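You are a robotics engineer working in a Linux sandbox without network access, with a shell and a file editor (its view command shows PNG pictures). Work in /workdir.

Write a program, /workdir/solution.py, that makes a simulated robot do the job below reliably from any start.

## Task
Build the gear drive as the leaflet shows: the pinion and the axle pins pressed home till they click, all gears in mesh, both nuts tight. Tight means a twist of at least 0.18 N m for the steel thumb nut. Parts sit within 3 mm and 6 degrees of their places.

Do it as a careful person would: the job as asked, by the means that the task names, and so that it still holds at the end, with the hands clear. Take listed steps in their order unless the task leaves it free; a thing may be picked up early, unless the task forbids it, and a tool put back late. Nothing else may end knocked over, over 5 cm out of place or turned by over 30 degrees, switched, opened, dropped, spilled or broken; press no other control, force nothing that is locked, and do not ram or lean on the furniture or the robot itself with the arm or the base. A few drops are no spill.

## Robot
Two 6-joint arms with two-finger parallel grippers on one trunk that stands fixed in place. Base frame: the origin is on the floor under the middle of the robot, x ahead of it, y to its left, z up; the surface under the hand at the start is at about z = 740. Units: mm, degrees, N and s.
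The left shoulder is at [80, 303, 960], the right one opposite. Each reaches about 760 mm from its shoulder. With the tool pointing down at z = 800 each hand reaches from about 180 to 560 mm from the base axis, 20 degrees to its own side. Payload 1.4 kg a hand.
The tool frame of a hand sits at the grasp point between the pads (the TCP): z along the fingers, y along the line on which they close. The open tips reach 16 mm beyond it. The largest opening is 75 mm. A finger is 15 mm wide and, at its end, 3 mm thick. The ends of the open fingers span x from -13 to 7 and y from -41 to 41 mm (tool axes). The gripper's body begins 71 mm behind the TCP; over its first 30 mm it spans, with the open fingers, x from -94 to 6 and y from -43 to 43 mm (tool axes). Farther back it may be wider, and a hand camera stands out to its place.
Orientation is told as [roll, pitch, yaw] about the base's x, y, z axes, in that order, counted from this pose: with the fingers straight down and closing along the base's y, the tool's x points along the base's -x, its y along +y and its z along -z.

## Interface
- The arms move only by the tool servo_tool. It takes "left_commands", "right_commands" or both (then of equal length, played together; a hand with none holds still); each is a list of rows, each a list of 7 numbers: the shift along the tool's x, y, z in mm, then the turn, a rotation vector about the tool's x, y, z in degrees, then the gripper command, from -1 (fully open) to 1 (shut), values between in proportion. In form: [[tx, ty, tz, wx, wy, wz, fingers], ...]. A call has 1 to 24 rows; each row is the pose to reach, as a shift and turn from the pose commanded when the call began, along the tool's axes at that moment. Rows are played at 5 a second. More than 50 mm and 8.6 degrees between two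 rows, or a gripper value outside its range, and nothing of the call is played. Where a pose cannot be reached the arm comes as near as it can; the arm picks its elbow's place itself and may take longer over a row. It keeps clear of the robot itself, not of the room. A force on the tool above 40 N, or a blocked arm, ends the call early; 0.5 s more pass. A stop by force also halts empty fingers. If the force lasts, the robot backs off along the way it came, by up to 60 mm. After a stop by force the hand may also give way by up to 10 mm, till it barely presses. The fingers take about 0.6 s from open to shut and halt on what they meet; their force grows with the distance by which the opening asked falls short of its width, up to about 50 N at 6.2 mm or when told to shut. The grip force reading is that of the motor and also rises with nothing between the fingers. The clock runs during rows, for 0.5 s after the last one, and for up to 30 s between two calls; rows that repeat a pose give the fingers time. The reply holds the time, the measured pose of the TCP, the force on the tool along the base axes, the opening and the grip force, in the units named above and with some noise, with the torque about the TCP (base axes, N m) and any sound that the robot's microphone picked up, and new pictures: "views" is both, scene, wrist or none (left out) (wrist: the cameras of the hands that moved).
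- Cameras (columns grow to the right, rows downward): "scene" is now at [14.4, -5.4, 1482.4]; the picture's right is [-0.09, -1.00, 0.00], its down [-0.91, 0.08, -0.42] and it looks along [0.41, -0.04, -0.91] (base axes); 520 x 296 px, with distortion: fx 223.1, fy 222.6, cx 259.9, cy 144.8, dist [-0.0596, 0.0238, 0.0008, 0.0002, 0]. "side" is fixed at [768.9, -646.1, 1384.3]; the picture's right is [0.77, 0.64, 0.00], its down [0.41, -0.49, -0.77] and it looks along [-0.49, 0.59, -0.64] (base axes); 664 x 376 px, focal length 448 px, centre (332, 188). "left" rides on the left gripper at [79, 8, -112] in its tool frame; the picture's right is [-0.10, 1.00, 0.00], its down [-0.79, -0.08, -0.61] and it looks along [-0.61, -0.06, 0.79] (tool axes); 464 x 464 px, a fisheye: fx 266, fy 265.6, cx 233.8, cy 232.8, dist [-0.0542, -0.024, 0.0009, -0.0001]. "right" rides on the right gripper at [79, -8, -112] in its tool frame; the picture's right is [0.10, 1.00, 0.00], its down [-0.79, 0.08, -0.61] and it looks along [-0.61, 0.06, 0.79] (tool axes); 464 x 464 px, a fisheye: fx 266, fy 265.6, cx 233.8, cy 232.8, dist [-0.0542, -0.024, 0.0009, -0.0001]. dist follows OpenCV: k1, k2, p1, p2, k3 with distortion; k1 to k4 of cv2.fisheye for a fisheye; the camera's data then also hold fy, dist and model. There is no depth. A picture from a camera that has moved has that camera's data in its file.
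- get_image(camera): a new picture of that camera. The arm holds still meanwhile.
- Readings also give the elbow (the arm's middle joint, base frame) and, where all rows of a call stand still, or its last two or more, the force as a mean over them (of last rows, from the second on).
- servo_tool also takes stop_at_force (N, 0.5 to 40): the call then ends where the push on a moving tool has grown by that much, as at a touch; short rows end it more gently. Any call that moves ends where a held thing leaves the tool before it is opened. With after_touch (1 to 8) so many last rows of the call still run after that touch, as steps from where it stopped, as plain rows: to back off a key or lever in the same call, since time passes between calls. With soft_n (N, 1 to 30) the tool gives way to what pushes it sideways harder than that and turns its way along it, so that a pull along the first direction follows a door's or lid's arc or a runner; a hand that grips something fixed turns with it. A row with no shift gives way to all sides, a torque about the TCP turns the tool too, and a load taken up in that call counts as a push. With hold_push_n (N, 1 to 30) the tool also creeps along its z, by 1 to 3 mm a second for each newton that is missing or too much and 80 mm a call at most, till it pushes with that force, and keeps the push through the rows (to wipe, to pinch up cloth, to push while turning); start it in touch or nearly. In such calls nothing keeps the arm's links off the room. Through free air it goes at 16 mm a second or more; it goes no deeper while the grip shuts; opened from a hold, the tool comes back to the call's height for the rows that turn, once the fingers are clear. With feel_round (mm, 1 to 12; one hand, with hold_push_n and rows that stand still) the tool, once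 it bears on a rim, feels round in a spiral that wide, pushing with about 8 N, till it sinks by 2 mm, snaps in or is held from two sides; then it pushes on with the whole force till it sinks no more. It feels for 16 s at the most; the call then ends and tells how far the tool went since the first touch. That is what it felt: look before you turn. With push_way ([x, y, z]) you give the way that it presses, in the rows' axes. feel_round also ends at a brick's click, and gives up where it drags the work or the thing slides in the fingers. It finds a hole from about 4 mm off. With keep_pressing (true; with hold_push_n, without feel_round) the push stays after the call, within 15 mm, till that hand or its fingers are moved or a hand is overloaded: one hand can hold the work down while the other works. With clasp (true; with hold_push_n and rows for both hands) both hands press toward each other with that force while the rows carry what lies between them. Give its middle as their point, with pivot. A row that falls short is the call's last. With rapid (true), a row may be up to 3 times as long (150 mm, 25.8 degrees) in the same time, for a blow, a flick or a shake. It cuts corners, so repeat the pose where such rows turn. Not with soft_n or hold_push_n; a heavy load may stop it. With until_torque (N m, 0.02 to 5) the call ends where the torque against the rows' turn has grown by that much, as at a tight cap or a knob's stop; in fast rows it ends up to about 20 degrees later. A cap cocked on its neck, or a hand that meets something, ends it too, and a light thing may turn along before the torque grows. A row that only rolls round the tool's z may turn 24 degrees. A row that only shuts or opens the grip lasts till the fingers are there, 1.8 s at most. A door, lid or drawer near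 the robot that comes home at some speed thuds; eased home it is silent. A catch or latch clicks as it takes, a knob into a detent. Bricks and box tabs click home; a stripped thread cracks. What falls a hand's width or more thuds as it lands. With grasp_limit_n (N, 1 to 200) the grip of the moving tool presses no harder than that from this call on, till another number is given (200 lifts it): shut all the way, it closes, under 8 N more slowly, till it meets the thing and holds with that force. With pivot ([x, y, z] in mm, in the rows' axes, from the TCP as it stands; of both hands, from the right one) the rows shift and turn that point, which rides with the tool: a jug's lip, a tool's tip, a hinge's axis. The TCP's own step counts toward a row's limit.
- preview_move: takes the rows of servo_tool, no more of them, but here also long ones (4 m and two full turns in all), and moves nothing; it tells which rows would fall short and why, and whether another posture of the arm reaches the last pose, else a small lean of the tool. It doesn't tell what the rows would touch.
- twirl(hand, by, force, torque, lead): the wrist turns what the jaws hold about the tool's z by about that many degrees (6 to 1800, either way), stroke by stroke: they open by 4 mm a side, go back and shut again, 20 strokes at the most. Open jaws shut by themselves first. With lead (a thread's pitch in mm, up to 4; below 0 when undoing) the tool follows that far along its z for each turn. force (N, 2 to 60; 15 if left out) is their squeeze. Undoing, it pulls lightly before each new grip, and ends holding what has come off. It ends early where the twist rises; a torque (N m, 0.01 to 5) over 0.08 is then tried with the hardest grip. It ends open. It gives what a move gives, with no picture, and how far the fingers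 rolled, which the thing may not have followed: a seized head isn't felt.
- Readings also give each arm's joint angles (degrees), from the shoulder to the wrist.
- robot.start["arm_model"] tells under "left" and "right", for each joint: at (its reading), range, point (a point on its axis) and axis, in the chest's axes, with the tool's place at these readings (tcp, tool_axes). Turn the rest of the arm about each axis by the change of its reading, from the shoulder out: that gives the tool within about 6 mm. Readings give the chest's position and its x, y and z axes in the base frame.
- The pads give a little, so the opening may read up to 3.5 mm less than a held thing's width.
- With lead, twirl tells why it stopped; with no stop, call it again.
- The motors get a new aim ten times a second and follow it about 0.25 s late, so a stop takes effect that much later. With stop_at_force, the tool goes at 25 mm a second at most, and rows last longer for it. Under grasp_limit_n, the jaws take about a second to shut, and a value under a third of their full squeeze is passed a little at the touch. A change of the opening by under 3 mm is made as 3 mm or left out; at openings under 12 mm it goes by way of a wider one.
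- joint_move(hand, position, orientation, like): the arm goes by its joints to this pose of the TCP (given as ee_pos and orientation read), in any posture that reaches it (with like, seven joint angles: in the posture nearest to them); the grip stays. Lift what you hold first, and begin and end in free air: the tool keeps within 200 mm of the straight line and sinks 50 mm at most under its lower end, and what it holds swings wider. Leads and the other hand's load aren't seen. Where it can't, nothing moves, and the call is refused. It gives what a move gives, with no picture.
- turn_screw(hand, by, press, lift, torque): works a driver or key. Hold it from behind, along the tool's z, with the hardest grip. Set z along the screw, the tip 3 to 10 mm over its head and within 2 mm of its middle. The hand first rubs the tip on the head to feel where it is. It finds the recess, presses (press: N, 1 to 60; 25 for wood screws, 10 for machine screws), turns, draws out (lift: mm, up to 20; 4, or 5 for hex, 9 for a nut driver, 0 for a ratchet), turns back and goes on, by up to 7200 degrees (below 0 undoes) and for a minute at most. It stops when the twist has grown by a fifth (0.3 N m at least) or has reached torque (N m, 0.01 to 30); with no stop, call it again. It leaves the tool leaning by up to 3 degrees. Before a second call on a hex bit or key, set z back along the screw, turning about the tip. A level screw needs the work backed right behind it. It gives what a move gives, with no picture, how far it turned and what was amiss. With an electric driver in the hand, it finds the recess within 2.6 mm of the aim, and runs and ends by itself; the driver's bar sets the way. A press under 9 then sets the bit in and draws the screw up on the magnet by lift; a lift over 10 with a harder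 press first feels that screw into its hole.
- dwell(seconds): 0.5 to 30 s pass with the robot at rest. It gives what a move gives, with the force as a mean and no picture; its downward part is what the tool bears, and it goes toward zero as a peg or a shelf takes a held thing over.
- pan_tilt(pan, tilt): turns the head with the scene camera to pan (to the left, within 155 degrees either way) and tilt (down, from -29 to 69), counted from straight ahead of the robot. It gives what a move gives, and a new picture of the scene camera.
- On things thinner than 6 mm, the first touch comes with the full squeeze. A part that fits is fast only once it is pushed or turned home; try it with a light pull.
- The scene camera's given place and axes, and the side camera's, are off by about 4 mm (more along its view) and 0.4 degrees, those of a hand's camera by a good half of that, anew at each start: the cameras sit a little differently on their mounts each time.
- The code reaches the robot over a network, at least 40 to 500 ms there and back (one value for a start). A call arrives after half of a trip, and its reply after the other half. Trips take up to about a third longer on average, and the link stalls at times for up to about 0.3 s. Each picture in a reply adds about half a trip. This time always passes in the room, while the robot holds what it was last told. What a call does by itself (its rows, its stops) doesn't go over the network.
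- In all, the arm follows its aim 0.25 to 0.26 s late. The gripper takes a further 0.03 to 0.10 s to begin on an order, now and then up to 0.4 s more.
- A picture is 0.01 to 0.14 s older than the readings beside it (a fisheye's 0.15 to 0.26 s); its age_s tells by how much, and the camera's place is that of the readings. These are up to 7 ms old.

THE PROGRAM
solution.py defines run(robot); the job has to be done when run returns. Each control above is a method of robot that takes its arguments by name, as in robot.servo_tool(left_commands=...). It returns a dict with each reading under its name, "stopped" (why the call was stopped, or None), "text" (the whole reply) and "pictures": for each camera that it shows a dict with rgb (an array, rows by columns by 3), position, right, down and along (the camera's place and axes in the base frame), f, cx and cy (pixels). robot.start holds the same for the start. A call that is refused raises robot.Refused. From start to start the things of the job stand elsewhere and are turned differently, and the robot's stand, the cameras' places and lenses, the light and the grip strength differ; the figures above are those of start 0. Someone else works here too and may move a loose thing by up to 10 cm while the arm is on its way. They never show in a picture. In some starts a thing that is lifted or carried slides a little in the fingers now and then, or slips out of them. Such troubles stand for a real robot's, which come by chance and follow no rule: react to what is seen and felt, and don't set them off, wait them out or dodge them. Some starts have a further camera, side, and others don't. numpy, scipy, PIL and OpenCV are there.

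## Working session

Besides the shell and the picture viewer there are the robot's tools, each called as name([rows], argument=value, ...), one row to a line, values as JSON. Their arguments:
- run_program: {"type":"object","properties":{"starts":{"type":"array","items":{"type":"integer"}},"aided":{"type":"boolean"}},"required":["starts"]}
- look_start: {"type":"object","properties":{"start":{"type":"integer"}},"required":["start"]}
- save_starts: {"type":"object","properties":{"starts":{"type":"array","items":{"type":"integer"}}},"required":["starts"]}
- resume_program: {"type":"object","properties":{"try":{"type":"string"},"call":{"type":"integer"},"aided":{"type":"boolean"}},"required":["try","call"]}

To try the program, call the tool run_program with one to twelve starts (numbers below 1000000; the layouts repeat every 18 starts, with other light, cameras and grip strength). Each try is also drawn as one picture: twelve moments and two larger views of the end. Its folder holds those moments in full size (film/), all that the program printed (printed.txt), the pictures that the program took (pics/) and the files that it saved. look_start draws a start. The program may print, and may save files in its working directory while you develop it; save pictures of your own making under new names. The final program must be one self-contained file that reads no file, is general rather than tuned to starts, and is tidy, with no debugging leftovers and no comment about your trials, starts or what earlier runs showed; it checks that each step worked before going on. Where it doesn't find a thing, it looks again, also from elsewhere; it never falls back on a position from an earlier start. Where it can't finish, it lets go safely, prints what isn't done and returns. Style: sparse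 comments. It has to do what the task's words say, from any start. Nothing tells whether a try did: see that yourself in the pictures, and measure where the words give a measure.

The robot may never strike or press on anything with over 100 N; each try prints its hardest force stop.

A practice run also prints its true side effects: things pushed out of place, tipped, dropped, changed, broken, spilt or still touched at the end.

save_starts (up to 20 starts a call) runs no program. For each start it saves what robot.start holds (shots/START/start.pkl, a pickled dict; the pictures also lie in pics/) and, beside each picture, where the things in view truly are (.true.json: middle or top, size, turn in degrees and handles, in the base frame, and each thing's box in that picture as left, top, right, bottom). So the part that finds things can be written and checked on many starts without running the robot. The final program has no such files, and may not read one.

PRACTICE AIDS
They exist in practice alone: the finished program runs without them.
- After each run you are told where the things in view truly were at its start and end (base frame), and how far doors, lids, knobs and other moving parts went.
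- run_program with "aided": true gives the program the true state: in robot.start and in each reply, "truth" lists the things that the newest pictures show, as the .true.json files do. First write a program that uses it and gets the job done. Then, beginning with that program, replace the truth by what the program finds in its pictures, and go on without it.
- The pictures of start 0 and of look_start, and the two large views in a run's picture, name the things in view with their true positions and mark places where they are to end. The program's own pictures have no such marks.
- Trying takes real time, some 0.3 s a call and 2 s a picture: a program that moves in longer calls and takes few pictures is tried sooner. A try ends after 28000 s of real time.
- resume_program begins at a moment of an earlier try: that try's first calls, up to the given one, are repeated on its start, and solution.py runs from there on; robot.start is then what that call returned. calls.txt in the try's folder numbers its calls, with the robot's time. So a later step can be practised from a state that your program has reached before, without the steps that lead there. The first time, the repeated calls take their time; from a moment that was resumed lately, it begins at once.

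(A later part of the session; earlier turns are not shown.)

```bash
cd /workdir && cat src/h_find.py src/i_bench.py
```

```text
# ---------------------------------------------------------------- finding things

def find_plate(view, table):
    """The plate's pose in the robot's frame, from a picture of the head's camera."""
    pace = 4.0
    xs, ys = np.arange(60, 800, pace), np.arange(-500, 500, pace)
    points = moved(inverse(view.pose), grid(xs, ys, [table + DECK])).reshape(len(xs), len(ys), 3)
    top = sample(view.blurred(0.7), view.pixels(points))
    top /= np.median(top, (0, 1)) / MAT_COLOUR
    best = (0, None)
    for yaw in range(0, 360, 4):
        cells = grid(np.arange(-42, 43) * pace, np.arange(-42, 43) * pace, [0])
        x, y, _ = moved(spin(-yaw), cells).T
        model = np.where(((abs(x) < 130) & (abs(y) < 45))[:, None], (225, 195, 135), MAT_COLOUR)
        grey = (abs(np.hypot(x - RING, y) - 28) < 3.5) & (x < RING + 20)
        model[grey | (np.hypot(x[:, None] - SOCKETS, y[:, None]).min(1) < 9)] = 120
        mask = ((abs(x) < 160) & (abs(y) < 80)).reshape(85, 85)
        model = (model.reshape(85, 85, 3) - model[mask.ravel()].mean(0)) * mask[..., None]
        match = cv2.matchTemplate(top, model.astype(np.float32), cv2.TM_CCORR)
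        inside = mask.astype(np.float32)
        sums = np.dstack([cv2.matchTemplate(top[..., k], inside, cv2.TM_CCORR) for k in range(3)])
        spread = cv2.matchTemplate((top ** 2).sum(2), inside, cv2.TM_CCORR) - (sums ** 2).sum(2) / mask.sum()
        _, score, _, (j, i) = cv2.minMaxLoc(match / np.sqrt(np.maximum(spread, 1e5) * (model ** 2).sum()))
        if score > best[0]:
            best = (score, frame((xs[i + 42], ys[j + 42], table), yaw * UP))
    score, rough = best
    if score < 0.55:
        return None
    found = fit(view, Plate().edges, lambda values: inverse(view.pose) @ rough @ twist(values),
                np.diag([8, 8, 15, 0.05, 0.05, 3]) ** 2, reach=4)
    return rough @ twist(found.values) if found.share > 0.4 else None


CELL = 2.0
CELLS = np.arange(-470, 471, CELL), np.arange(-240, 241, CELL)


def from_above(views, tint, height):
    """A map of how well the pictures show this tint at this height, and of where they show anything."""
    total = weight = np.float32(1e-12)
    for view in views:
        points = np.float32(moved(inverse(view.pose), grid(*CELLS, [height])))
        pixels = np.clip(view.pixels(points), 0, view.size - 1)
        nearness = sample(view.clear, pixels) * (100 / norm(points)) ** 4
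        total, weight = total + nearness * sample(view.likeness(tint), pixels), weight + nearness
    seen = weight > 1e-4
    return [np.float32(image).reshape(len(CELLS[0]), -1) for image in (seen * total / weight, seen)]


def contrast(like, seen, inside, outside):
    """The mean likeness under one mask less that under another, at every place."""
    means = []
    for mask in (inside, outside):
        sums = [cv2.filter2D(image, -1, np.float32(mask / mask.sum())) for image in (like, seen)]
        means.append(sums[0] / np.maximum(sums[1], 0.75))
    return means[0] - means[1]


def candidates(shape, views):
    """Poses on the mat at which the colours suggest this shape, each with its score."""
    reach = 70 if isinstance(shape, Bar) else int(shape.badge[1] / CELL) + 5
    cells = CELL * grid(*2 * [np.arange(-reach, reach + 1)], [0]).reshape(2 * reach + 1, -1, 3)
    if isinstance(shape, Bar):
        maps, yaws = from_above(views, TINTS[shape.step], shape.rest + shape.height), np.arange(0, 180, 4)
        beyond = [(abs(moved(spin(-yaw), cells)) - (128, 11, 99)).max(-1) for yaw in yaws]
        scores = np.array([contrast(*maps, out < 0, (out > 2) & (out < 10)) for out in beyond])
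    else:
        inner, outer, *heights = shape.badge
        yaws, radii = [0], norm(cells)
        masks = (radii >= inner) & (radii <= outer), abs(radii - outer - 6) <= 2.5
        scores = np.mean([[contrast(*from_above(views, TINTS[shape.step], z), *masks)] for z in heights], 0)
    best = scores.max(0)
    peaks = np.argwhere((best == cv2.dilate(best, np.ones((9, 9)))) & (best > 0.15))
    found = [(best[i, j], frame((CELLS[0][i], CELLS[1][j], shape.rest), yaws[scores[:, i, j].argmax()] * UP))
             for i, j in peaks]
    return sorted(found, key=lambda pair: -pair[0])


def best_turn(view, shape, pose):
    """The turn about its axis at which the part's marks stand out most; pose is in the camera's frame."""
    marks, turns = shape.marks(), shape.turns
    points = moved(pose @ spin(turns), marks[:, :3])
    seen = sample(view.clear, view.pixels(points))
    if shape.teeth:
        local = moved(spin(turns), marks[:, :3]).reshape(-1, 3)
        seen *= ~blocked(local, inverse(pose)[:3, 3], shape.solid).reshape(seen.shape)
    colours = np.log(sample(view.blurred(0.7), view.pixels(points)) + 8)
    score = 0
    for level in np.unique(marks[:, 2]) if shape.teeth else [marks[:, 2]]:
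        weight = (seen * (marks[:, 2] == level))[..., None]
        mean = (weight * colours).sum((0, 1)) / (weight.sum() + 1e-6)
        score = score + (weight * (colours - mean) * marks[:, 3:]).sum((1, 2))
    return turns[np.argmax(score)]


def measure(view, shape, model, pose, spread, pivot=np.eye(4), fresh=False, scan=()):
    """Fits a part that is expected at pose in the camera's frame, give or take spread about its pivot.

    The fit is also started from each small motion in scan.
    """
    def place(values):
        return pose @ pivot @ twist(values) @ inverse(pivot)

    def refine(start, reach):
        turn = spin(best_turn(view, shape, place(start)) if shape.teeth or fresh and shape.keyed else 0)
        found = fit(view, model, lambda values: place(values) @ turn, cov, start, reach)
        return place(found.values) @ turn, found

    cov = np.diag(spread) ** 2
    if shape.teeth:
        tries = [refine(fit(view, lambda eye, coarse: model(eye, True), place, cov).values, 2.5)]
    else:
        tries = [refine(np.zeros(6), None)]
    if len(scan):
        tries += [refine(start, 2) for start in scan]
        return max(tries, key=lambda pair: pair[1].score / (30 + norm(pair[1].values[:3])))
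    if tries[0][1].share < 0.62 and not fresh:
        wide = 0.7 * np.diag(spread)[np.array(spread) * (1, 1, 1, 0, 0, 0) > 0.9]
        tries += [refine(start, 2.5) for start in np.vstack([np.zeros(6), wide, -wide])]
    return max(tries, key=lambda pair: pair[1].hits.sum())


def upturned_pin(views, pose):
    """How much more the top of a pin in this pose looks like its dark foot than its other end does."""
    heights, steps = np.arange(0.5, PIN.height), []
    for view in views:
        to_camera = inverse(view.pose) @ pose
        eye = inverse(to_camera)[:3, 3]
        points = moved(to_camera, np.outer(heights, UP) + 4 * unit(eye * (1, 1, 0)))
        if norm(eye[:2]) > 0.3 * norm(eye) and view.shows(points).all():
            shades = np.log(sample(view.blurred(0.7), view.pixels(points))[:, 1] + 8)
            steps.append(np.convolve(shades, np.repeat((1, -1), 6) / 6, 'same'))
    step = np.median(steps, 0) if steps else 0 * heights
    return -step[48:62].min() - step[8:22].max()


def silhouettes(view, pose, points):
    """A polygon for each cylinder of a surface, in sixteenths of a pixel."""
    pixels = np.int32(16 * view.pixels(moved(inverse(view.pose) @ pose, points)))
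    return [cv2.convexHull(rims) for rims in pixels.reshape(-1, 24, 2)]


def painted(size, polygons, corner=(0, 0)):
    canvas = np.zeros(size, np.uint8)
    for polygon in polygons:
        cv2.fillConvexPoly(canvas, polygon - 16 * np.int32(corner), 1, shift=4)
    return canvas > 0


def evidence(view, shape, known):
    """How much each pixel of the table speaks for and against the part; known poses and cylinders say little."""
    like = np.maximum(np.max([view.likeness(TINTS[step]) for step in shape.colours], 0) - 0.12, 0) / 0.88
    weight = view.clear * cv2.fillPoly(0 * like, [np.int32(view.pixels(moved(inverse(view.pose), TABLE)))], 1)
    for pose, cylinders in known:
        for polygon in silhouettes(view, pose, surface(np.add(cylinders, (0, 0, 1.5, -1, 1.5)))):
            if np.ptp(polygon, 0).max() < 16 * 250 and (mask := painted(like.shape, [polygon])).any():
                weight[mask] *= like[mask] * (np.quantile(like[mask], 0.75) < 0.26)
    return like * weight, np.maximum((1 - like) * weight, 0.15 * (1 - weight))


def blobs(views, clues):
    """Places in space at which several pictures show the part's colour, the likeliest first."""
    axes = np.arange(-460, 461, 4), np.arange(-232, 233, 4), np.arange(5, 90, 7)
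    total, count = 0, 1.5
    for view, (pro, con) in zip(views, clues):
        points = np.float32(moved(inverse(view.pose), grid(*axes)))
        pixels = np.clip(view.pixels(points), 0, view.size - 1)
        near = sample(view.clear, pixels) * (norm(points) < 380)
        total, count = total + near * sample(cv2.GaussianBlur(pro - 0.5 * con, (0, 0), 2), pixels), count + near
    aloft = (abs(grid(*axes)) > (150, 70, 30)) @ (1, 1, 2) > 2
    scores = np.reshape(total / count - aloft, [len(axis) for axis in axes]) - axes[2] / 1000
    best = np.float32(scores.max(2))
    peaks = np.argwhere((best == cv2.dilate(best, np.ones((13, 13)))) & (best > 0.08))
    peaks = sorted(peaks, key=lambda peak: -best[tuple(peak)])
    return [np.array([axes[0][i], axes[1][j], axes[2][scores[i, j].argmax()]]) for i, j in peaks]


def fit_blob(shape, views, clues, place):
    """The pose near a place in which the part's outline best covers its colour, and how well it does.

    A pose in which the part would tip further, or would float, counts for less.
    """
    def pose_of(values):
        x, y, rise, azimuth, tip, roll = values
        tips = np.outer(tip + np.array([0, -1.5, 1.5, -4, 4, -10, 10]), (0, 1, 0))
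        turns = spin(azimuth) @ frame(turn=tips) @ spin(roll * shape.keyed)
        heights = -moved(turns, points - centre)[..., 2].min(1)
        rise = max(rise, 0)
        floating = min(rise, abs(rise - DECK), 3) if abs(x) < 135 and abs(y) < 50 else min(rise, 8)
        doubt = 0.8 * min((heights[0] - heights.min()) / size, 0.1) + 0.008 * floating
        return frame((x, y, rise + heights[0])) @ turns[0] @ frame(-centre), doubt

    def misfit(values):
        (pose, doubt), both, either = pose_of(values), 0, 1
        for view, corner, pro, con in crops:
            mask = painted(pro.shape, silhouettes(view, pose, points), corner)
            both, either = both + pro[mask].sum(), either + pro.sum() + con[mask].sum()
        return doubt - both / either

    x, y, radius, foot, top = np.transpose(shape.cylinders)
    centre = np.average(np.c_[x, y, (foot + top) / 2], 0, radius ** 2 * (top - foot))
    points, crops = surface(shape.cylinders), []
    size = norm(points - centre).max()
    for view, (pro, con) in sorted(zip(views, clues), key=lambda pair: norm(pair[0].pose[:3, 3] - place)):
        middle = moved(inverse(view.pose), place)
        if len(crops) < 4 and norm(middle) < 380 and view.shows(middle[None])[0]:
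            pixel, half = view.pixels(middle), (1.5 * size + 6) * view.focal[0] / norm(middle)
            (left, top), (right, bottom) = np.int32(np.maximum([pixel - half, pixel + half], 0))
            crops.append((view, (left, top), pro[top:bottom, left:right], con[top:bottom, left:right]))
    if len(crops) < 2:
        return 0, None
    bounds = [(c - 0.7 * size - 4, c + 0.7 * size + 4) for c in place[:2]]
    bounds += [(max(-6, place[2] - 2 * size), place[2] + 4), (-200, 200)]
    search = partial(differential_evolution, misfit, seed=0, popsize=8, maxiter=50, polish=False)
    found = min((search(bounds + [tips, (-200, 200)]) for tips in [(-10, 100), (80, 190)][:len(shape.cylinders)]),
                key=lambda found: found.fun)
    return -found.fun, pose_of(found.x)[0]


# ---------------------------------------------------------------- the workplace

HOME = np.array([-35, -8, 104, 76, 90, 0.0])
SURE, LIKELY = 0.45, 0.52
ON_MAT = (3, 3, 0.7, 0.2, 0.2, 3)


@dataclass(eq=False)
class Thing:
    """A thing is fixed if it is not to be fetched, lost if it is not at its pose, astray if it has fallen over."""
    shape: Shape
    pose: np.ndarray
    fixed: bool = False
    lost: bool = False
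    astray: bool = False

    def gap(self, points):
        local = moved(inverse(self.pose), points.reshape(-1, 3))
        return cylinder_gap(local, self.shape.cylinders).reshape(points.shape[:-1])


class Bench:
    """Both arms and what is known of the things before them."""

    def __init__(self, robot):
        self.robot = robot
        self.arms = [Arm(robot, 'left'), Arm(robot, 'right')]
        self.plate = Thing(Plate(), np.eye(4), True)
        self.things = []
        self.wanted = dict(KIT)
        self.random = np.random.default_rng(0)

    def gap(self, arm, poses, opening, without=(), load=None):
        """The least room round the hand in each of these poses, the mat aside."""
        points = hand_points(round(opening))
        if load:
            points = np.vstack([points, moved(load.pose, surface(load.shape.cylinders))])
        points = moved(np.reshape(poses, (-1, 4, 4)), points)
        gaps = room_gap(points, arm.chain.base)
        for thing in [self.plate] + self.things:
            if thing not in without:
                near = (norm(points - thing.pose[:3, 3]) < extent(thing.shape) + 25)
                gaps[near] = np.minimum(gaps[near], thing.gap(points[near]))
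        return gaps.min(1, initial=25)

    def lowest(self, arm, poses, opening=None):
        points = hand_points(round(arm.opening if opening is None else opening))
        if arm.held:
            points = np.vstack([points, moved(arm.held.pose, surface(arm.held.shape.cylinders))])
        return moved(poses, points)[..., 2].min(-1)

    def above(self, arm, pose, height):
        """A pose this much higher; beside the plinth it is also farther from that."""
        beside = moved(inverse(arm.chain.base), pose[:3, 3])[0] < PLINTH[1, 0] + 40
        aside = np.multiply.outer(beside * np.minimum(0.75 * height, 27), arm.chain.stand[:3, 0])
        return frame(aside) @ raised(pose, height)

    def way_up(self, arm, joints, floor):
        """Joints that lift the hand and its load above floor, straight up as far as that goes."""
        path, pose = [joints], arm.chain.pose(joints)
        heights = np.arange(20, floor - self.lowest(arm, pose) + 20, 20)
        if len(heights):
            for higher, solved in zip(*arm.chain.solve(self.above(arm, pose, heights), joints)):
                if not (solved and higher[2] > 28):
                    break
                path.append(higher)
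        while self.lowest(arm, arm.chain.pose(path[-1])) < floor - 1 and len(path) < 30:
            path.append(np.minimum(path[-1] + (0, -3, 0, 3, 0, 0), arm.chain.limits[:, 1] - 3))
        return path

    def travel(self, arm, goal, settle=False, **options):
        """Moves to these joints over everything that stands in the way."""
        ending = arm.run_up(goal) if settle else [goal]
        opening = max(arm.opening, options.get('opening') or 0)
        for floor in (80, 115, 160, 210):
            up, down = self.way_up(arm, arm.joints, floor), self.way_up(arm, ending[0], floor)
            count = int(abs(down[-1] - up[-1]).max() / 1.5) + 2
            across = arm.chain.pose(np.linspace(up[-1], down[-1], count))
            if min(self.gap(arm, across, opening, load=arm.held).min(), self.lowest(arm, across).min()) > 16:
                break
        else:
            raise Trouble(f'there is no free way for the {arm.side} arm')
        shares = (1 - np.cos(np.linspace(0, np.pi, count // 4 + 2)[1:, None])) / 2
        arm.follow(up[1:] + list(up[-1] + shares * (down[-1] - up[-1])) + down[-2::-1] + list(ending[1:]),
                   learn=settle, **options)

    def park(self, arm):
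        if abs(arm.joints - HOME).max() > 5:
            self.travel(arm, HOME, hold=0)
            arm.jump(HOME)

    def use(self, arm):
        for other in self.arms:
            if other is not arm:
                self.park(other)

    def unhidden(self, thing, edges, eye):
        """The edges of a thing that no other thing hides."""
        for other in [self.plate] + self.things:
            if other is not thing and not other.lost:
                to_other = inverse(other.pose) @ thing.pose
                wider = np.array(other.shape.cylinders, float) + (0, 0, 1, 0, 0.5)
                edges = edges[~blocked(moved(to_other, edges[:, :3]), moved(to_other, eye), wider)]
        return edges

    def sight_plate(self, arm, view):
        """Corrects the arm's model by where the picture shows the plate."""
        cov = arm.chain.doubt(arm.joints, arm.mount)[1]
        vague = np.trace(cov[:3, :3]) > 30
        for attempt in range(8 if vague else 1):
            start = self.random.multivariate_normal(np.zeros(6), cov) if attempt else None
            found = fit(view, lambda eye, coarse: self.unhidden(self.plate, Plate().edges(eye, coarse), eye),
                        lambda values: inverse(view.pose @ twist(values)), cov, start)
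            if found.share > 0.65 and found.hits.sum() > (120 if vague else 40):
                arm.chain.learn(arm.joints, arm.mount, found.values, found.cov)
                view.pose = arm.pose @ arm.mount
                return True
        return False

    def showing(self, view, thing):
        """The share of a thing's edges that a picture can show."""
        pose = inverse(view.pose) @ thing.pose
        edges = thing.shape.edges(inverse(pose)[:3, 3], True)
        free = self.unhidden(thing, edges, inverse(pose)[:3, 3])
        return view.shows(moved(pose, free[:, :3])).sum() / len(edges)

    def sight(self, view, thing, spread, fresh=False):
        """Where the picture shows a standing thing, and how well it fits there."""
        pose, found = measure(view, thing.shape,
                              lambda eye, coarse: self.unhidden(thing, thing.shape.edges(eye, coarse), eye),
                              inverse(view.pose) @ thing.pose, spread, fresh=fresh)
        return view.pose @ pose, found

    def confirm(self, views, thing, fresh=False):
        """Checks a loose thing in its best picture and corrects its pose. Gives the share of edges found."""
        ranks = [(self.showing(view, thing), norm(view.pose[:3, 3] - thing.pose[:3, 3]), view) for view in views]
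        showing, distance, view = max(ranks, key=lambda rank: rank[0] ** 2 / rank[1])
        if showing < 0.55 or distance > 480:
            return None
        pose, found = max((self.sight(view, thing, ON_MAT, anew) for anew in {fresh, fresh or thing.shape.keyed}),
                          key=lambda pair: pair[1].hits.sum())
        if thing.shape is NUT and distance < 260:
            seen, upturned = measure(view, NUT, NUT.upturned_edges, inverse(view.pose) @ thing.pose, ON_MAT)
            if upturned.share > max(found.share, 0.65):
                thing.pose, thing.astray = frame((*(view.pose @ seen)[:2, 3], 0)) @ NUT.flip, True
                return upturned.share
        if found.share > SURE:
            thing.pose = frame((*pose[:2, 3], thing.pose[2, 3]), heading(pose) * UP)
            if thing.shape is PIN and upturned_pin([view], thing.pose) > 0.2:
                thing.pose, thing.astray = thing.pose @ PIN.flip, True
        return found.share

    def update(self, views, near=np.inf, strict=True):
        """Checks the loose things in these pictures, and searches them for what is missing."""
        def least(shape):
            return shape.certain if strict else LIKELY

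        for thing in self.things:
            distance = min(norm(view.pose[:3, 3] - thing.pose[:3, 3]) for view in views)
            if distance < near and not (thing.fixed or thing.astray):
                share = self.confirm(views, thing)
                thing.lost = thing.lost if share is None else share < (least(thing.shape) if thing.lost else SURE)
        for shape in PARTS:
            count = self.wanted[shape.name]
            missing = count - len(self.loose(shape))
            if missing <= 0:
                continue
            finds = []
            for score, pose in [pair for pair in candidates(shape, views) if self.vacant(pair[1][:3, 3])][:missing + 3]:
                thing = Thing(shape, pose)
                share = self.confirm(views, thing, fresh=True) or 0
                footless = shape is PIN and abs(upturned_pin(views, thing.pose)) < 0.2
                if share > least(shape) and score * share > 0.22 and not footless:
                    finds.append((score * share, thing))
            for _, thing in sorted(finds, key=lambda pair: -pair[0]):
                if len(self.loose(shape)) < count and self.vacant(thing.pose[:3, 3]):
                    self.register(thing)

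    def register(self, thing):
        """Takes in a find, in place of the nearest lost thing of its kind."""
        if lost := self.lost(thing.shape):
            self.things.remove(min(lost, key=lambda other: norm(other.pose[:3, 3] - thing.pose[:3, 3])))
        self.things.append(thing)

    def lost(self, shape):
        return [thing for thing in self.things if thing.shape.name == shape.name and thing.lost]

    def loose(self, shape):
        return [thing for thing in self.things if thing.shape.name == shape.name and not (thing.fixed or thing.lost)]

    def vacant(self, place):
        column = np.array([(*place[:2], z) for z in (3, 14)])
        return ((abs(place[0]) > 133 or abs(place[1]) > 48)
                and all(thing.lost or thing.gap(column).min() > 3 for thing in self.things))

    def viewpoints(self, arm, spots, tilts, height):
        """Joints from which the hand's camera sees one of these spots."""
        options = grid(range(len(spots)), np.arange(0, 360, 20), tilts)
        poses = hand_pose((0, 0, height), options[:, 1], options[:, 2])
        eyes, ways = moved(poses, arm.mount[None, :3, 3])[:, 0], poses[:, :3, :3] @ (-0.26, 0, 0.97)
        seen = eyes - ways * eyes[:, 2:] / ways[:, 2:]
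        shifts = np.c_[np.array(spots, float)[options[:, 0].astype(int), :2] - seen[:, :2], np.zeros(len(seen))]
        poses = frame(shifts) @ poses
        joints, good = arm.chain.reach(poses)
        good &= ~behind_plinth(*(moved(inverse(arm.chain.base), points + shifts) for points in (seen, eyes)))
        good &= arm.misgiving(poses) < 0.7
        good[good] = (self.gap(arm, poses[good], 75) > 20) & (self.lowest(arm, poses[good], 75) > height - 45)
        return joints[good], options[good]

    def find_stand(self):
        for arm in self.arms:
            arm.jump(HOME)
        for pan, tilt in ((0, 60), (15, 55), (-15, 55), (0, 45), (0, 68)):
            plate = find_plate(View(self.robot.pan_tilt(pan=pan, tilt=tilt)['pictures']['scene']), 745)
            if plate is not None:
                for arm in self.arms:
                    arm.chain.stand = arm.chain.base = inverse(plate)
                return
        raise Trouble('the base plate is not to be seen')

    def calibrate(self, arm):
        """Looks at the plate from the postures in which the arm's model is least sure."""
        self.use(arm)
        seen = mounted = 0
        for attempt in range(14):
            if seen < 2:
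                joints, options = self.viewpoints(arm, [(0, 0)], (10, 25), 170)
                order = np.argsort(abs(wrapped(options[:, 1] - 90)) + abs(joints[:, 5]) / 2 + options[:, 2])
                goal = joints[order[attempt % len(order)]]
            else:
                joints, _ = self.viewpoints(arm, [(-50, 0), (50, 0)], (-15, 0, 20, 40), 135)
                goal = max(joints, key=lambda q: np.linalg.slogdet(arm.chain.doubt(q, arm.mount)[1])[1])
            self.travel(arm, goal, hold=3, opening=75)
            view = arm.view()
            mounted += mounted < 3 and arm.fit_mount(view)
            seen += mounted and self.sight_plate(arm, view)
            if seen == 8:
                return
        if seen < 4:
            raise Trouble(f'the {arm.side} camera does not find the plate')
```

```bash
cd /workdir && cat src/j_work.py
```

```text
# ---------------------------------------------------------------- handling parts

TILTS = np.array([-35, -25, -16, -8, 0, 8, 16, 25, 33, 40, 47, 54])
SPOTS = [(90, -110), (300, -100), (300, 110), (90, 130)]


@dataclass
class Seat:
    """Where a part belongs. Its foot meets its mate at the height mouth, and is in once it is depth below it.

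    It gets below deepest unpressed only beside its mate. pitch is the turn after which it fits again, 0 for any.
    """
    pose: np.ndarray
    mouth: float
    pitch: float = 0
    depth: float = 4
    deepest: float = np.inf
    clicks: bool = False

    @property
    def lift(self):
        return self.mouth - self.pose[2, 3]


@dataclass
class Grasp:
    cost: float
    arm: Arm = None
    thing: Thing = None
    grip: Grip = None
    yaw: float = 0
    tilt: float = 0

    @property
    def pose(self):
        thing = self.thing
        start = thing.pose if thing.shape.keyed or thing.astray else frame(thing.pose[:3, 3])
        return start @ self.grip.hand(self.yaw, self.tilt)


@dataclass(eq=False)
class Held:
    """A part in the fingers, with its pose in the hand's frame now and as it was taken, or as it was last felt."""
    shape: Shape
    grip: Grip
    pose: np.ndarray
    taken: np.ndarray
    felt: bool = False


def slips(ahead=(0,), up=(0,), tips=(0,)):
    """Small motions that the fingers leave a part: ahead, up, and tipping about the line on which they close."""
    return grid(ahead, [0], up, [0], tips, [0])


def overlap(hand, shape, pose):
    """How far the fingertips reach below the top of a part."""
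    return moved(pose, surface(shape.cylinders))[:, 2].max() - moved(hand, [(-7, 0, 16), (7, 0, 16)])[:, 2].min()


class Worker(Bench):
    """Finds, takes and sets parts."""

    def look(self, arm):
        view = arm.view()
        self.sight_plate(arm, view)
        return view

    def look_at(self, spot, arm=None, height=200, scatter=0, unlike=(), tilt=0):
        """A picture of this spot from above, far from those in unlike; None where the arm cannot take one."""
        arm = arm or self.arms[int(moved(inverse(self.arms[0].chain.stand), (*spot[:2], 0))[1] < 0)]
        for _ in range(3):
            joints, options = self.viewpoints(arm, [spot], (-30, -20, -10, 0, 10, 20, 30, 40), height)
            if not len(joints):
                break
            costs = abs(joints[:, 5]) / 3 + abs(options[:, 2] - tilt) + self.random.uniform(0, scatter, len(joints))
            if unlike:
                eyes = moved(arm.chain.pose(joints), arm.mount[None, :3, 3])
                costs -= norm(eyes - [view.pose[:3, 3] for view in unlike]).min(1)
            with suppress(Trouble):
                self.use(arm)
                self.travel(arm, joints[costs.argmin()], hold=3, opening=75)
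                return self.look(arm)
        return None

    def survey(self, arm, scatter=0):
        """Pictures of this arm's half of the mat."""
        spots = np.array(SPOTS) * (-1 if arm.side == 'left' else 1, 1) + self.random.uniform(-scatter, scatter, (4, 2))
        return [view for spot in spots if (view := self.look_at(spot, arm, 200 - scatter, scatter))]

    def prepare(self):
        self.find_stand()
        views = []
        for arm in self.arms:
            self.calibrate(arm)
            views += self.survey(arm)
        for arm in self.arms:
            arm.chain.base = twist(sum(other.chain.errors[:6] for other in self.arms) / 3) @ arm.chain.stand
        self.update(views, strict=False)
        for score, pose in candidates(STAND, views):
            if score > 0.4 and self.vacant(pose[:3, 3]):
                self.things.append(Thing(STAND, pose, True))
        for scatter, arm in product((30, 60), self.arms[::-1]):
            if not all(map(self.all_found, PARTS)) and (views := self.survey(arm, scatter)):
                self.update(views, 260, strict=False)
        self.things += [Thing(RESTS, bar.pose, True) for bar in self.loose(BAR) if bar.shape is BAR]

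    def all_found(self, shape):
        return len(self.loose(shape)) >= self.wanted[shape.name]

    def hunt(self, shape, views):
        """Searches for a part that has fallen over or onto something: by its colour, then by its outline from near."""
        def clues(views):
            solids = [(thing.pose, thing.shape.cylinders) for thing in known] + [(np.eye(4), Plate.fittings)]
            return [evidence(view, shape, solids) for view in views]

        def guess(views, clues, place):
            score, pose = fit_blob(shape, views, clues, place)
            if score and shape is PIN and upturned_pin(views, pose) > 0:
                pose = pose @ PIN.flip
            inside = score and shape is PIN and min(thing.gap(middle(pose)) for thing in known) < 0
            return (0 if inside else score), pose

        def middle(pose):
            return moved(pose, surface(shape.cylinders)).mean(0)

        known = [thing for thing in [self.plate] + self.things if not thing.lost]
        far, best = clues(views), (0.3 if shape is PIN else 0.36, None)
        guesses = [guess(views, far, place) for place in blobs(views, far)[:6]]
        for score, pose in sorted(guesses, key=lambda pair: -pair[0])[:3]:
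            trace('blob', score, pose is not None and pose[:3, 3])
            if score < max(0.15, best[0] - 0.2):
                break
            place, near = middle(pose), []
            for _ in range(4):
                if view := self.look_at(place, None, 110 + place[2], 20, near):
                    near.append(view)
                    self.update([view], 260)
                if self.all_found(shape):
                    return
            best = max(best, guess(near, clues(near), place), key=lambda pair: pair[0])
            trace('stray', best[0], best[1] is not None and (best[1][:3, 3], best[1][:3, 2]))
        if best[1] is not None:
            self.register(Thing(shape, best[1], astray=True))

    def check_holders(self):
        """A pin that slips as it is lifted drops back into its holder, where it takes several pictures to tell."""
        holders, views = [thing for thing in self.things if thing.shape is HOLDER], []
        for _ in range(4):
            views += filter(None, [self.look_at(holders[-1].pose[:2, 3], None, 150, 20, views)])
        for holder in holders:
            shares = [self.confirm([view], Thing(PIN, holder.pose)) for view in views]
            trace('holder', holder.pose[:2, 3], shares)
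            if self.lost(PIN) and np.median([0.4] + [share for share in shares if share is not None]) > 0.42:
                self.things.remove(holder)
                self.register(Thing(STOOD_PIN, holder.pose))

    def seek(self, shape):
        """The loose things of a kind. Looks for those that are gone, first where they were."""
        if shape is PIN and any(thing.shape is PIN for thing in self.lost(PIN)):
            self.check_holders()
        views = []
        for thing in self.lost(shape):
            for scatter in (0, 50, 50):
                spot = thing.pose[:2, 3] + self.random.uniform(-scatter, scatter, 2)
                if not self.all_found(shape) and (view := self.look_at(spot, None, 180, scatter)):
                    views.append(view)
                    self.update(views[-3:], 400)
        for scatter in (0, 40, 60):
            for arm in self.arms:
                if not self.all_found(shape) and (seen := self.survey(arm, scatter)):
                    views += seen
                    self.update(seen, strict=not scatter)
            if views and not self.all_found(shape):
                self.hunt(shape, views[-14:])
            if self.loose(shape):
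                return self.loose(shape)
        raise Trouble(f'no {shape.name} is to be seen')

    def check_nuts(self, nuts, scatter):
        """From straight above a nut looks the same either way up, so each is looked at aslant."""
        for nut in nuts:
            if not nut.astray and (view := self.look_at(nut.pose[:2, 3], None, 80, scatter, tilt=30)):
                self.update([view], 260)
        return not any(nut.lost or nut not in self.things for nut in nuts)

    def sight_held(self, arm, view, start, spread, scan=()):
        """Where the picture shows the part to be in the hand, in whose shade a pale part may look dark."""
        def model(eye, coarse):
            edges = shape.edges(eye, coarse)
            edges[:, 9:] *= coarse or shape.step != LIGHT
            return edges

        shape, hand, view = arm.held.shape, inverse(start), copy(view)
        pivot = frame(moved(hand, PAD)[2] * UP, hand_yaw(hand) * UP)
        view.held, view.opening = [], view.opening + 1.4
        pose, found = measure(view, shape, model, inverse(arm.mount) @ start, spread, pivot, scan=scan)
        return arm.mount @ pose, found

    def holds(self, arm):
        return arm.opening > 0.7 * arm.held.grip.width - 1

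    def check_hold(self, arm):
        """Looks at the plate and at the part in the fingers, which may have slid."""
        held = arm.held
        if not self.holds(arm):
            raise Trouble(f'the {held.shape.name} has slipped out of the fingers')
        view = self.look(arm)
        pose, found = self.sight_held(arm, view, held.taken, (0.5, 0.4, 1.2, 0.3, 0.6, 1.5))
        if found.share > 0.35:
            held.pose = pose
        if not held.felt:
            scan = slips(up=np.arange(-10.5, 5, 1.5), tips=held.shape.tips)
            slid, other = self.sight_held(arm, view, held.taken, (1.2, 0.5, 5, 0.4, 3, 2), scan)
            far = norm(other.values[:3]) > 2 or abs(other.values[4]) > 2
            if far and other.score > held.shape.convincing * found.score + 2 and other.share > SURE:
                trace('slid', untwist(inverse(held.taken) @ slid), found.score, other.score, other.share)
                held.pose = held.taken = slid

    def effort(self, arm, poses, lift, opening, without=()):
        """How awkward it is to work in each pose and to rise from it; infinite where it cannot be done."""
        joints, good = arm.chain.reach(poses)
        costs = np.full(len(poses), np.inf)
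        if good.any():
            poses, joints, points = poses[good], joints[good], hand_points(round(opening))
            higher, solved = arm.chain.solve(raised(poses, lift), joints)
            gaps = self.gap(arm, poses, opening, without)
            wrist = moved(arm.chain.stand, arm.chain.links(joints)[1][:, 3:])[..., 2].min(1)
            possible = (solved & arm.chain.roomy(higher) & (gaps > 1.8) & (wrist > 85)
                        & (moved(poses, points)[..., 2].min(1) > 2))
            strain = np.maximum(0, 65 - higher[:, 2]) / 2 + np.maximum(0, abs(higher[:, 5]) - 60) / 5
            to_plinth = box_gap(moved(arm.chain.read(joints), points), *PLINTH).min(1)
            sight = moved(inverse(arm.chain.base) @ poses, [PAD, arm.mount[:3, 3]]).swapaxes(0, 1)
            risk = (np.interp(to_plinth, (-20, 0, 7, 16), (400, 150, 30, 0)) + 30 * behind_plinth(*sight)
                    + 25 * arm.misgiving(poses))
            costs[good] = np.where(possible, strain + risk + 60 / np.maximum(gaps, 1), np.inf)
        return costs

    def plan(self, thing, seat=None):
        """The best grasp of a thing with which it also goes to its seat, if one is given."""
        best = Grasp(np.inf)
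        for arm in self.arms:
            for grip in thing.shape.grips:
                if grip.cost >= best.cost or grip.ahead and seat is not None:
                    continue
                hands = grip.hand(*grid(grip.yaws, TILTS).T)
                opening = grip.width + grip.spare
                start = thing.pose if thing.shape.keyed else frame(thing.pose[:3, 3])
                costs = self.effort(arm, start @ hands, max(25, thing.shape.height - grip.floor + 12), opening, [thing])
                costs = costs.reshape(-1, len(TILTS)) + np.maximum(TILTS, -TILTS / 2) + grip.cost
                if seat is not None and costs.min() < np.inf:
                    put = self.effort(arm, seat.pose @ hands, seat.lift + 16, opening, [thing])
                    put = put.reshape(-1, len(TILTS)) + 2 * np.maximum(TILTS - 25, 0)
                    put += 100 * (abs(TILTS) > thing.shape.steepest)
                    costs += put if thing.shape.keyed else put.min(0)
                i, j = np.unravel_index(costs.argmin(), costs.shape)
                if costs[i, j] < best.cost:
                    best = Grasp(costs[i, j], arm, thing, grip, grip.yaws[i], TILTS[j])
        return best

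    def plan_rescue(self, thing):
        """The best grasp round the widest part of a thing that is astray or hemmed in, to right it the most."""
        shape = thing.shape
        _, y, radius, foot, top = np.transpose(shape.cylinders)
        width = 2 * max(abs(y) + radius)
        levels = [np.maximum((foot + top) / 2 + 2, top - 6)[radius.argmax()]]
        if shape.slender:
            levels = np.linspace(shape.height - 14, 12, 3)
        yaws, tilts = grid(shape.grips[0].yaws, np.arange(-180, 180, 4)).T
        slants = (thing.pose @ hand_pose((0, 0, 0), yaws, tilts))[:, 2]
        level_jaws = (abs(slants[:, 1]) < 0.4) & (slants[:, 2] < -0.55)
        yaws, tilts, slants = yaws[level_jaws], tilts[level_jaws], slants[level_jaws]
        left = abs(tilts - np.clip(tilts, *shape.set_tilts))
        left = 45 * (left > 0) if shape.slender else left
        best = Grasp(np.inf)
        for level, beyond, spare in product(levels, (0, -5, 5), (16, 6)):
            low = max(0, 9.3 - moved(thing.pose, level * UP)[2])
            for arm, lift in product(self.arms, (0, 3, 6)):
                grip = Pinch(width, 0, min(spare, 75 - width), beyond=beyond,
                             middle=level * UP + (low + lift) * thing.pose[2, :3])
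                costs = self.effort(arm, thing.pose @ grip.hand(yaws, tilts), 25, width + grip.spare, [thing])
                costs += 4 * left + 3 * lift + 150 * abs(slants[:, 1]) + 30 * abs(slants[:, 0])
                if costs.min(initial=np.inf) < best.cost:
                    best = Grasp(costs.min(), arm, thing, grip, yaws[costs.argmin()], tilts[costs.argmin()])
            if best.arm:
                break
        return best

    def straddle(self, arm, pose, over, low):
        """Gets the open fingers evenly round a part, at most low below pose; after a miss it aims off by as much."""
        offset = np.zeros(3)
        for attempt in range(6):
            if attempt:
                hover = frame(offset) @ self.above(arm, pose, over)
                arm.glide(hover, 4, hold=0)
                arm.settle(hover, 1.5)
            descends = arm.miss(pose)[2] < -5
            for _ in range(2):
                arm.glide(frame(offset) @ pose, 2.5)
                miss = arm.miss(pose)
                if miss[2] > -1.2:
                    break
            trace('grip', attempt, miss, arm.force)
            if miss[2] + offset[2] < -4:
                break
            if norm(miss[:2]) < 2.3 + attempt / 5 and -2.5 < miss[2] < low + attempt / 8:
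                return
            offset = np.clip(offset + descends * miss * (0.5, 0.5, 0.7), (-2.5, -2.5, -1), (2.5, 2.5, 4))
        raise Trouble('the fingers do not get down round a part')

    def pick(self, grasp):
        """Closes the fingers on a thing, after a look from high above it and one from close by."""
        def hover():
            return self.above(arm, grasp.pose, over)

        arm, thing, grip = grasp.arm, grasp.thing, grasp.grip
        shape, opening = thing.shape, grip.width + grip.spare
        over = overlap(grasp.pose, shape, thing.pose) + 6
        self.use(arm)
        way_down = self.way_up(arm, arm.chain.reach(hover())[0], 80)[::-1]
        self.travel(arm, way_down[0], hold=3, opening=opening, grasp_limit_n=200)
        for near in (False, True):
            before = grasp.pose
            if near:
                arm.follow(way_down[1:] or way_down, hold=0)
                arm.settle(hover(), 1.5)
            self.update([self.look(arm)], 200 if near else 280)
            if thing.lost or thing not in self.things or norm(untwist(inverse(before) @ grasp.pose)) > 15:
                raise Trouble(f'the {shape.name} is not where it was')
            if self.gap(arm, grasp.pose, opening, [thing])[0] < 0.5:
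                raise Trouble(f'something is in the way of the {shape.name}')
        if norm(arm.miss(hover())[:2]) > 1.5:
            arm.settle(hover(), 1.2)
        thing.lost = not thing.fixed
        if shape is STOOD_PIN:
            thing.shape = PIN
            self.things.append(Thing(HOLDER, thing.pose, True))
        self.straddle(arm, grasp.pose, over, 1.3 if 5 < grip.floor < 20 else 3.5)
        arm.rest(opening=0, hold=3)
        if not -4.5 - 3 * thing.astray < arm.opening - grip.width < 1.5 + 3 * thing.astray:
            self.let_go(arm, opening, over + 10)
            raise Trouble(f'the fingers did not close on the {shape.name}')
        view = self.look(arm)
        pose = inverse(arm.pose) @ thing.pose
        pose[1, 3] -= moved(pose, moved(inverse(pose), PAD)[2] * UP + (grip.ahead, 0, 0))[1]
        arm.held = Held(shape, grip, pose, pose)
        pose, found = self.sight_held(arm, view, pose, (1.5, 0.5, 0.5, 0.4, 0.3, 3))
        if found.share > 0.35 and not thing.astray:
            arm.held.pose = arm.held.taken = pose
        self.things.remove(thing)
        self.wanted[shape.name] -= not thing.fixed
        arm.held.shape = thing.shape

    def let_go(self, arm, opening, rise):
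        arm.rest(hold=1)
        arm.rest(opening=opening, hold=3)
        arm.held = None
        with suppress(Trouble):
            arm.glide(self.above(arm, arm.pose, rise), 6)

    def release(self, arm):
        held = arm.held
        self.let_go(arm, held.grip.width + held.grip.spare, overlap(arm.pose, held.shape, self.foot(arm)) + 14)

    def foot(self, arm):
        return arm.pose @ arm.held.pose

    def height(self, arm):
        return moved(self.foot(arm), arm.held.shape.feet)[:, 2].max()

    def hand_at(self, arm, seat, yaw):
        """The hand's pose that has the held part on its seat, looking as near toward yaw as that allows."""
        turn = wrapped(yaw - hand_yaw(seat.pose @ inverse(arm.held.pose)))
        if seat.pitch:
            turn = np.round(turn / seat.pitch) * seat.pitch
        return seat.pose @ spin(turn) @ inverse(arm.held.pose)

    def bring(self, arm, seat):
        """Carries the held part to over its seat; gives the hand's yaw there."""
        grip = arm.held.grip
        hands = self.hand_at(arm, seat, np.arange(0, 360, 5))
        costs = self.effort(arm, raised(hands, 2.5), seat.lift + 12, grip.width + grip.spare)
        if costs.min() == np.inf:
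            raise Trouble(f'the {arm.held.shape.name} cannot be brought to its place as it is held')
        hand = hands[np.argmin(costs + abs(wrapped(hand_yaw(hands) - 90)) / 30)]
        self.travel(arm, arm.chain.reach(raised(hand, seat.lift + 15))[0], settle=True)
        return hand_yaw(hand)

    def free_poses(self, arm, stance, centre):
        """Poses on the mat near centre in which the held part can be put down, with what each costs."""
        held = arm.held
        radius = max(np.hypot(x, y) + r for x, y, r, _, _ in held.shape.cylinders)
        spots = grid(np.arange(-350, 351, 35), np.arange(-165, 166, 33), [4])
        room = np.minimum.reduce([room_gap(spots + height * UP, arm.chain.base) for height in (0, 45)]
                                 + [thing.gap(spots) for thing in self.things])
        spots = spots[room > min(radius, 45) + 18 + lean(stance) / 6] * (1, 1, 0)
        spots = spots[np.argsort(norm(spots - centre))[:40]]
        poses = frame(spots[:, None], np.outer(np.arange(0, 360, 30), UP)) @ stance
        hands = poses.reshape(-1, 4, 4) @ inverse(held.pose)
        costs = self.effort(arm, raised(hands, 4), 16, held.grip.width + 16)
        good = costs < np.inf
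        costs[good] += np.where(self.gap(arm, hands[good], 0, load=held) > 8, 0, np.inf)
        costs = costs.reshape(poses.shape[:2]) + (norm(spots - centre) / 12 + 60 * (abs(spots[:, 1]) > 150))[:, None]
        if lean(stance) > 80:
            costs += 40 * (1 + poses[..., 1, 2])
        elif not held.shape.keyed:
            costs[costs > costs.min(1, keepdims=True)] = np.inf
        return sorted(zip(costs[costs < np.inf], poses[costs < np.inf]), key=lambda pair: pair[0])

    def stances(self, arm):
        """Poses of the held part over a spot of the mat: as upright as the hand allows, then less so.

        An upturned part is turned till it will settle on its foot, for which the hand has to stay higher.
        A slender one is laid down instead.
        """
        held = arm.held
        tilt = np.degrees(np.arctan2(-held.pose[0, 2], -held.pose[2, 2]))
        tips = [tilt - np.clip(tilt, *np.multiply(held.shape.set_tilts, share)) for share in (1, 0.8, 0.5)]
        if held.shape.slender:
            stands = abs(tips[0]) < 3 and moved(inverse(held.pose), PAD)[2] > 25
            tips = [0] * int(stands) + [90 * np.sign(tilt)] + tips
        else:
            tips = [np.clip(tips[0], -most, most) for most in (62, 68)] + tips
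        for tip in dict.fromkeys(tips if isinstance(held.grip, Pinch) else [0] + tips):
            stance = frame(turn=tip * held.pose[1, :3])
            hand = moved(stance @ inverse(held.pose), hand_points(round(held.grip.width + 16)))
            yield raised(stance, -min(moved(stance, surface(held.shape.cylinders))[:, 2].min(), hand[:, 2].min() - 1))

    def set_down(self, arm, seat=None):
        """Stands the held part on a free spot of the mat, if possible one from which it gets to its seat."""
        held, pinched = arm.held, isinstance(arm.held.grip, Pinch)
        shape = LYING_BAR if held.shape is BAR else held.shape
        centre = np.r_[(self.foot(arm) if seat is None else seat.pose)[0, 3], -60, 0]
        choices = next(filter(None, (self.free_poses(arm, stance, centre) for stance in self.stances(arm))), None)
        if not choices:
            raise Trouble(f'there is no room to put the {shape.name} down')
        pose, tip = choices[0][1], lean(choices[0][1])
        if tip > 80 or seat is not None and not pinched:
            plan = self.plan_rescue if tip > 80 else partial(self.plan, seat=seat)
            costs = [cost + min(plan(Thing(shape, pose, astray=tip > 80)).cost, 500) for cost, pose in choices[:14]]
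            pose = choices[np.argmin(costs)][1]
        self.travel(arm, arm.chain.reach(raised(pose @ inverse(held.pose), 16))[0], settle=True)
        goal = pose @ inverse(held.pose)
        if not pinched:
            self.check_hold(arm)
            goal = self.hand_at(arm, Seat(pose, 0), hand_yaw(goal))
        trace('set down', tip, pose[:3, 3], lean(goal @ FINGERS_DOWN))
        arm.settle(raised(goal, 6), 2)
        arm.glide(raised(goal, -3), 1.5)
        thing = Thing(shape, frame((*self.foot(arm)[:2, 3], 0), heading(self.foot(arm)) * UP), lost=pinched or tip > 5)
        held.grip = replace(held.grip, spare=16)
        self.release(arm)
        self.things.append(thing)
        self.wanted[shape.name] += 1
        self.update([self.look(arm)], 200)

    def fetch(self, shape, seat):
        """Takes a part so that it can go to its seat, by way of another spot if need be; gives the arm."""
        dearest = np.inf if shape is PIN else 110
        for attempt in range(6):
            things = self.seek(shape)
            if shape is NUT and not self.check_nuts(things, 15 * attempt):
                continue
            if strays := [thing for thing in things if thing.astray]:
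                things, grasp, direct = strays, self.plan_rescue(strays[0]), False
            else:
                grasp = min((self.plan(thing, seat) for thing in things), key=lambda grasp: grasp.cost)
                direct, dearest = grasp.cost < dearest, np.inf
                if not direct:
                    grasp = min((self.plan(thing) for thing in things), key=lambda grasp: grasp.cost)
                if grasp.arm is None and shape is not PIN:
                    things[0].astray = True
                    grasp = self.plan_rescue(things[0])
            trace('plan', direct, grasp.cost, grasp.arm and grasp.arm.side, grasp.yaw, grasp.tilt)
            if grasp.cost == np.inf:
                for thing in things:
                    thing.lost = True
                break
            self.pick(grasp)
            grasp.arm.glide(self.above(grasp.arm, grasp.arm.pose, 22), 4)
            if direct:
                return grasp.arm
            self.set_down(grasp.arm, seat)
        raise Trouble(f'there is no way to take the {shape.name} to its place')

    def lose(self, shape, pose):
        """Notes that a part has to be looked for again, first round this pose."""
        self.things.append(Thing(shape, frame((*pose[:2, 3], 0)), lost=True))
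        self.wanted[shape.name] += 1

    def recover(self):
        """Gets the hands empty and clear."""
        for arm in self.arms:
            for _ in range(4):
                with suppress(Trouble):
                    if arm.held and self.holds(arm):
                        self.set_down(arm)
                    elif arm.held:
                        self.lose(arm.held.shape, self.foot(arm))
                        arm.held = None
                    if arm.grip == 1:
                        arm.rest(opening=arm.opening + 10, hold=3)
                    self.park(arm)
                    break
            if arm.held:
                raise Trouble(f'the {arm.held.shape.name} cannot be put down')
```

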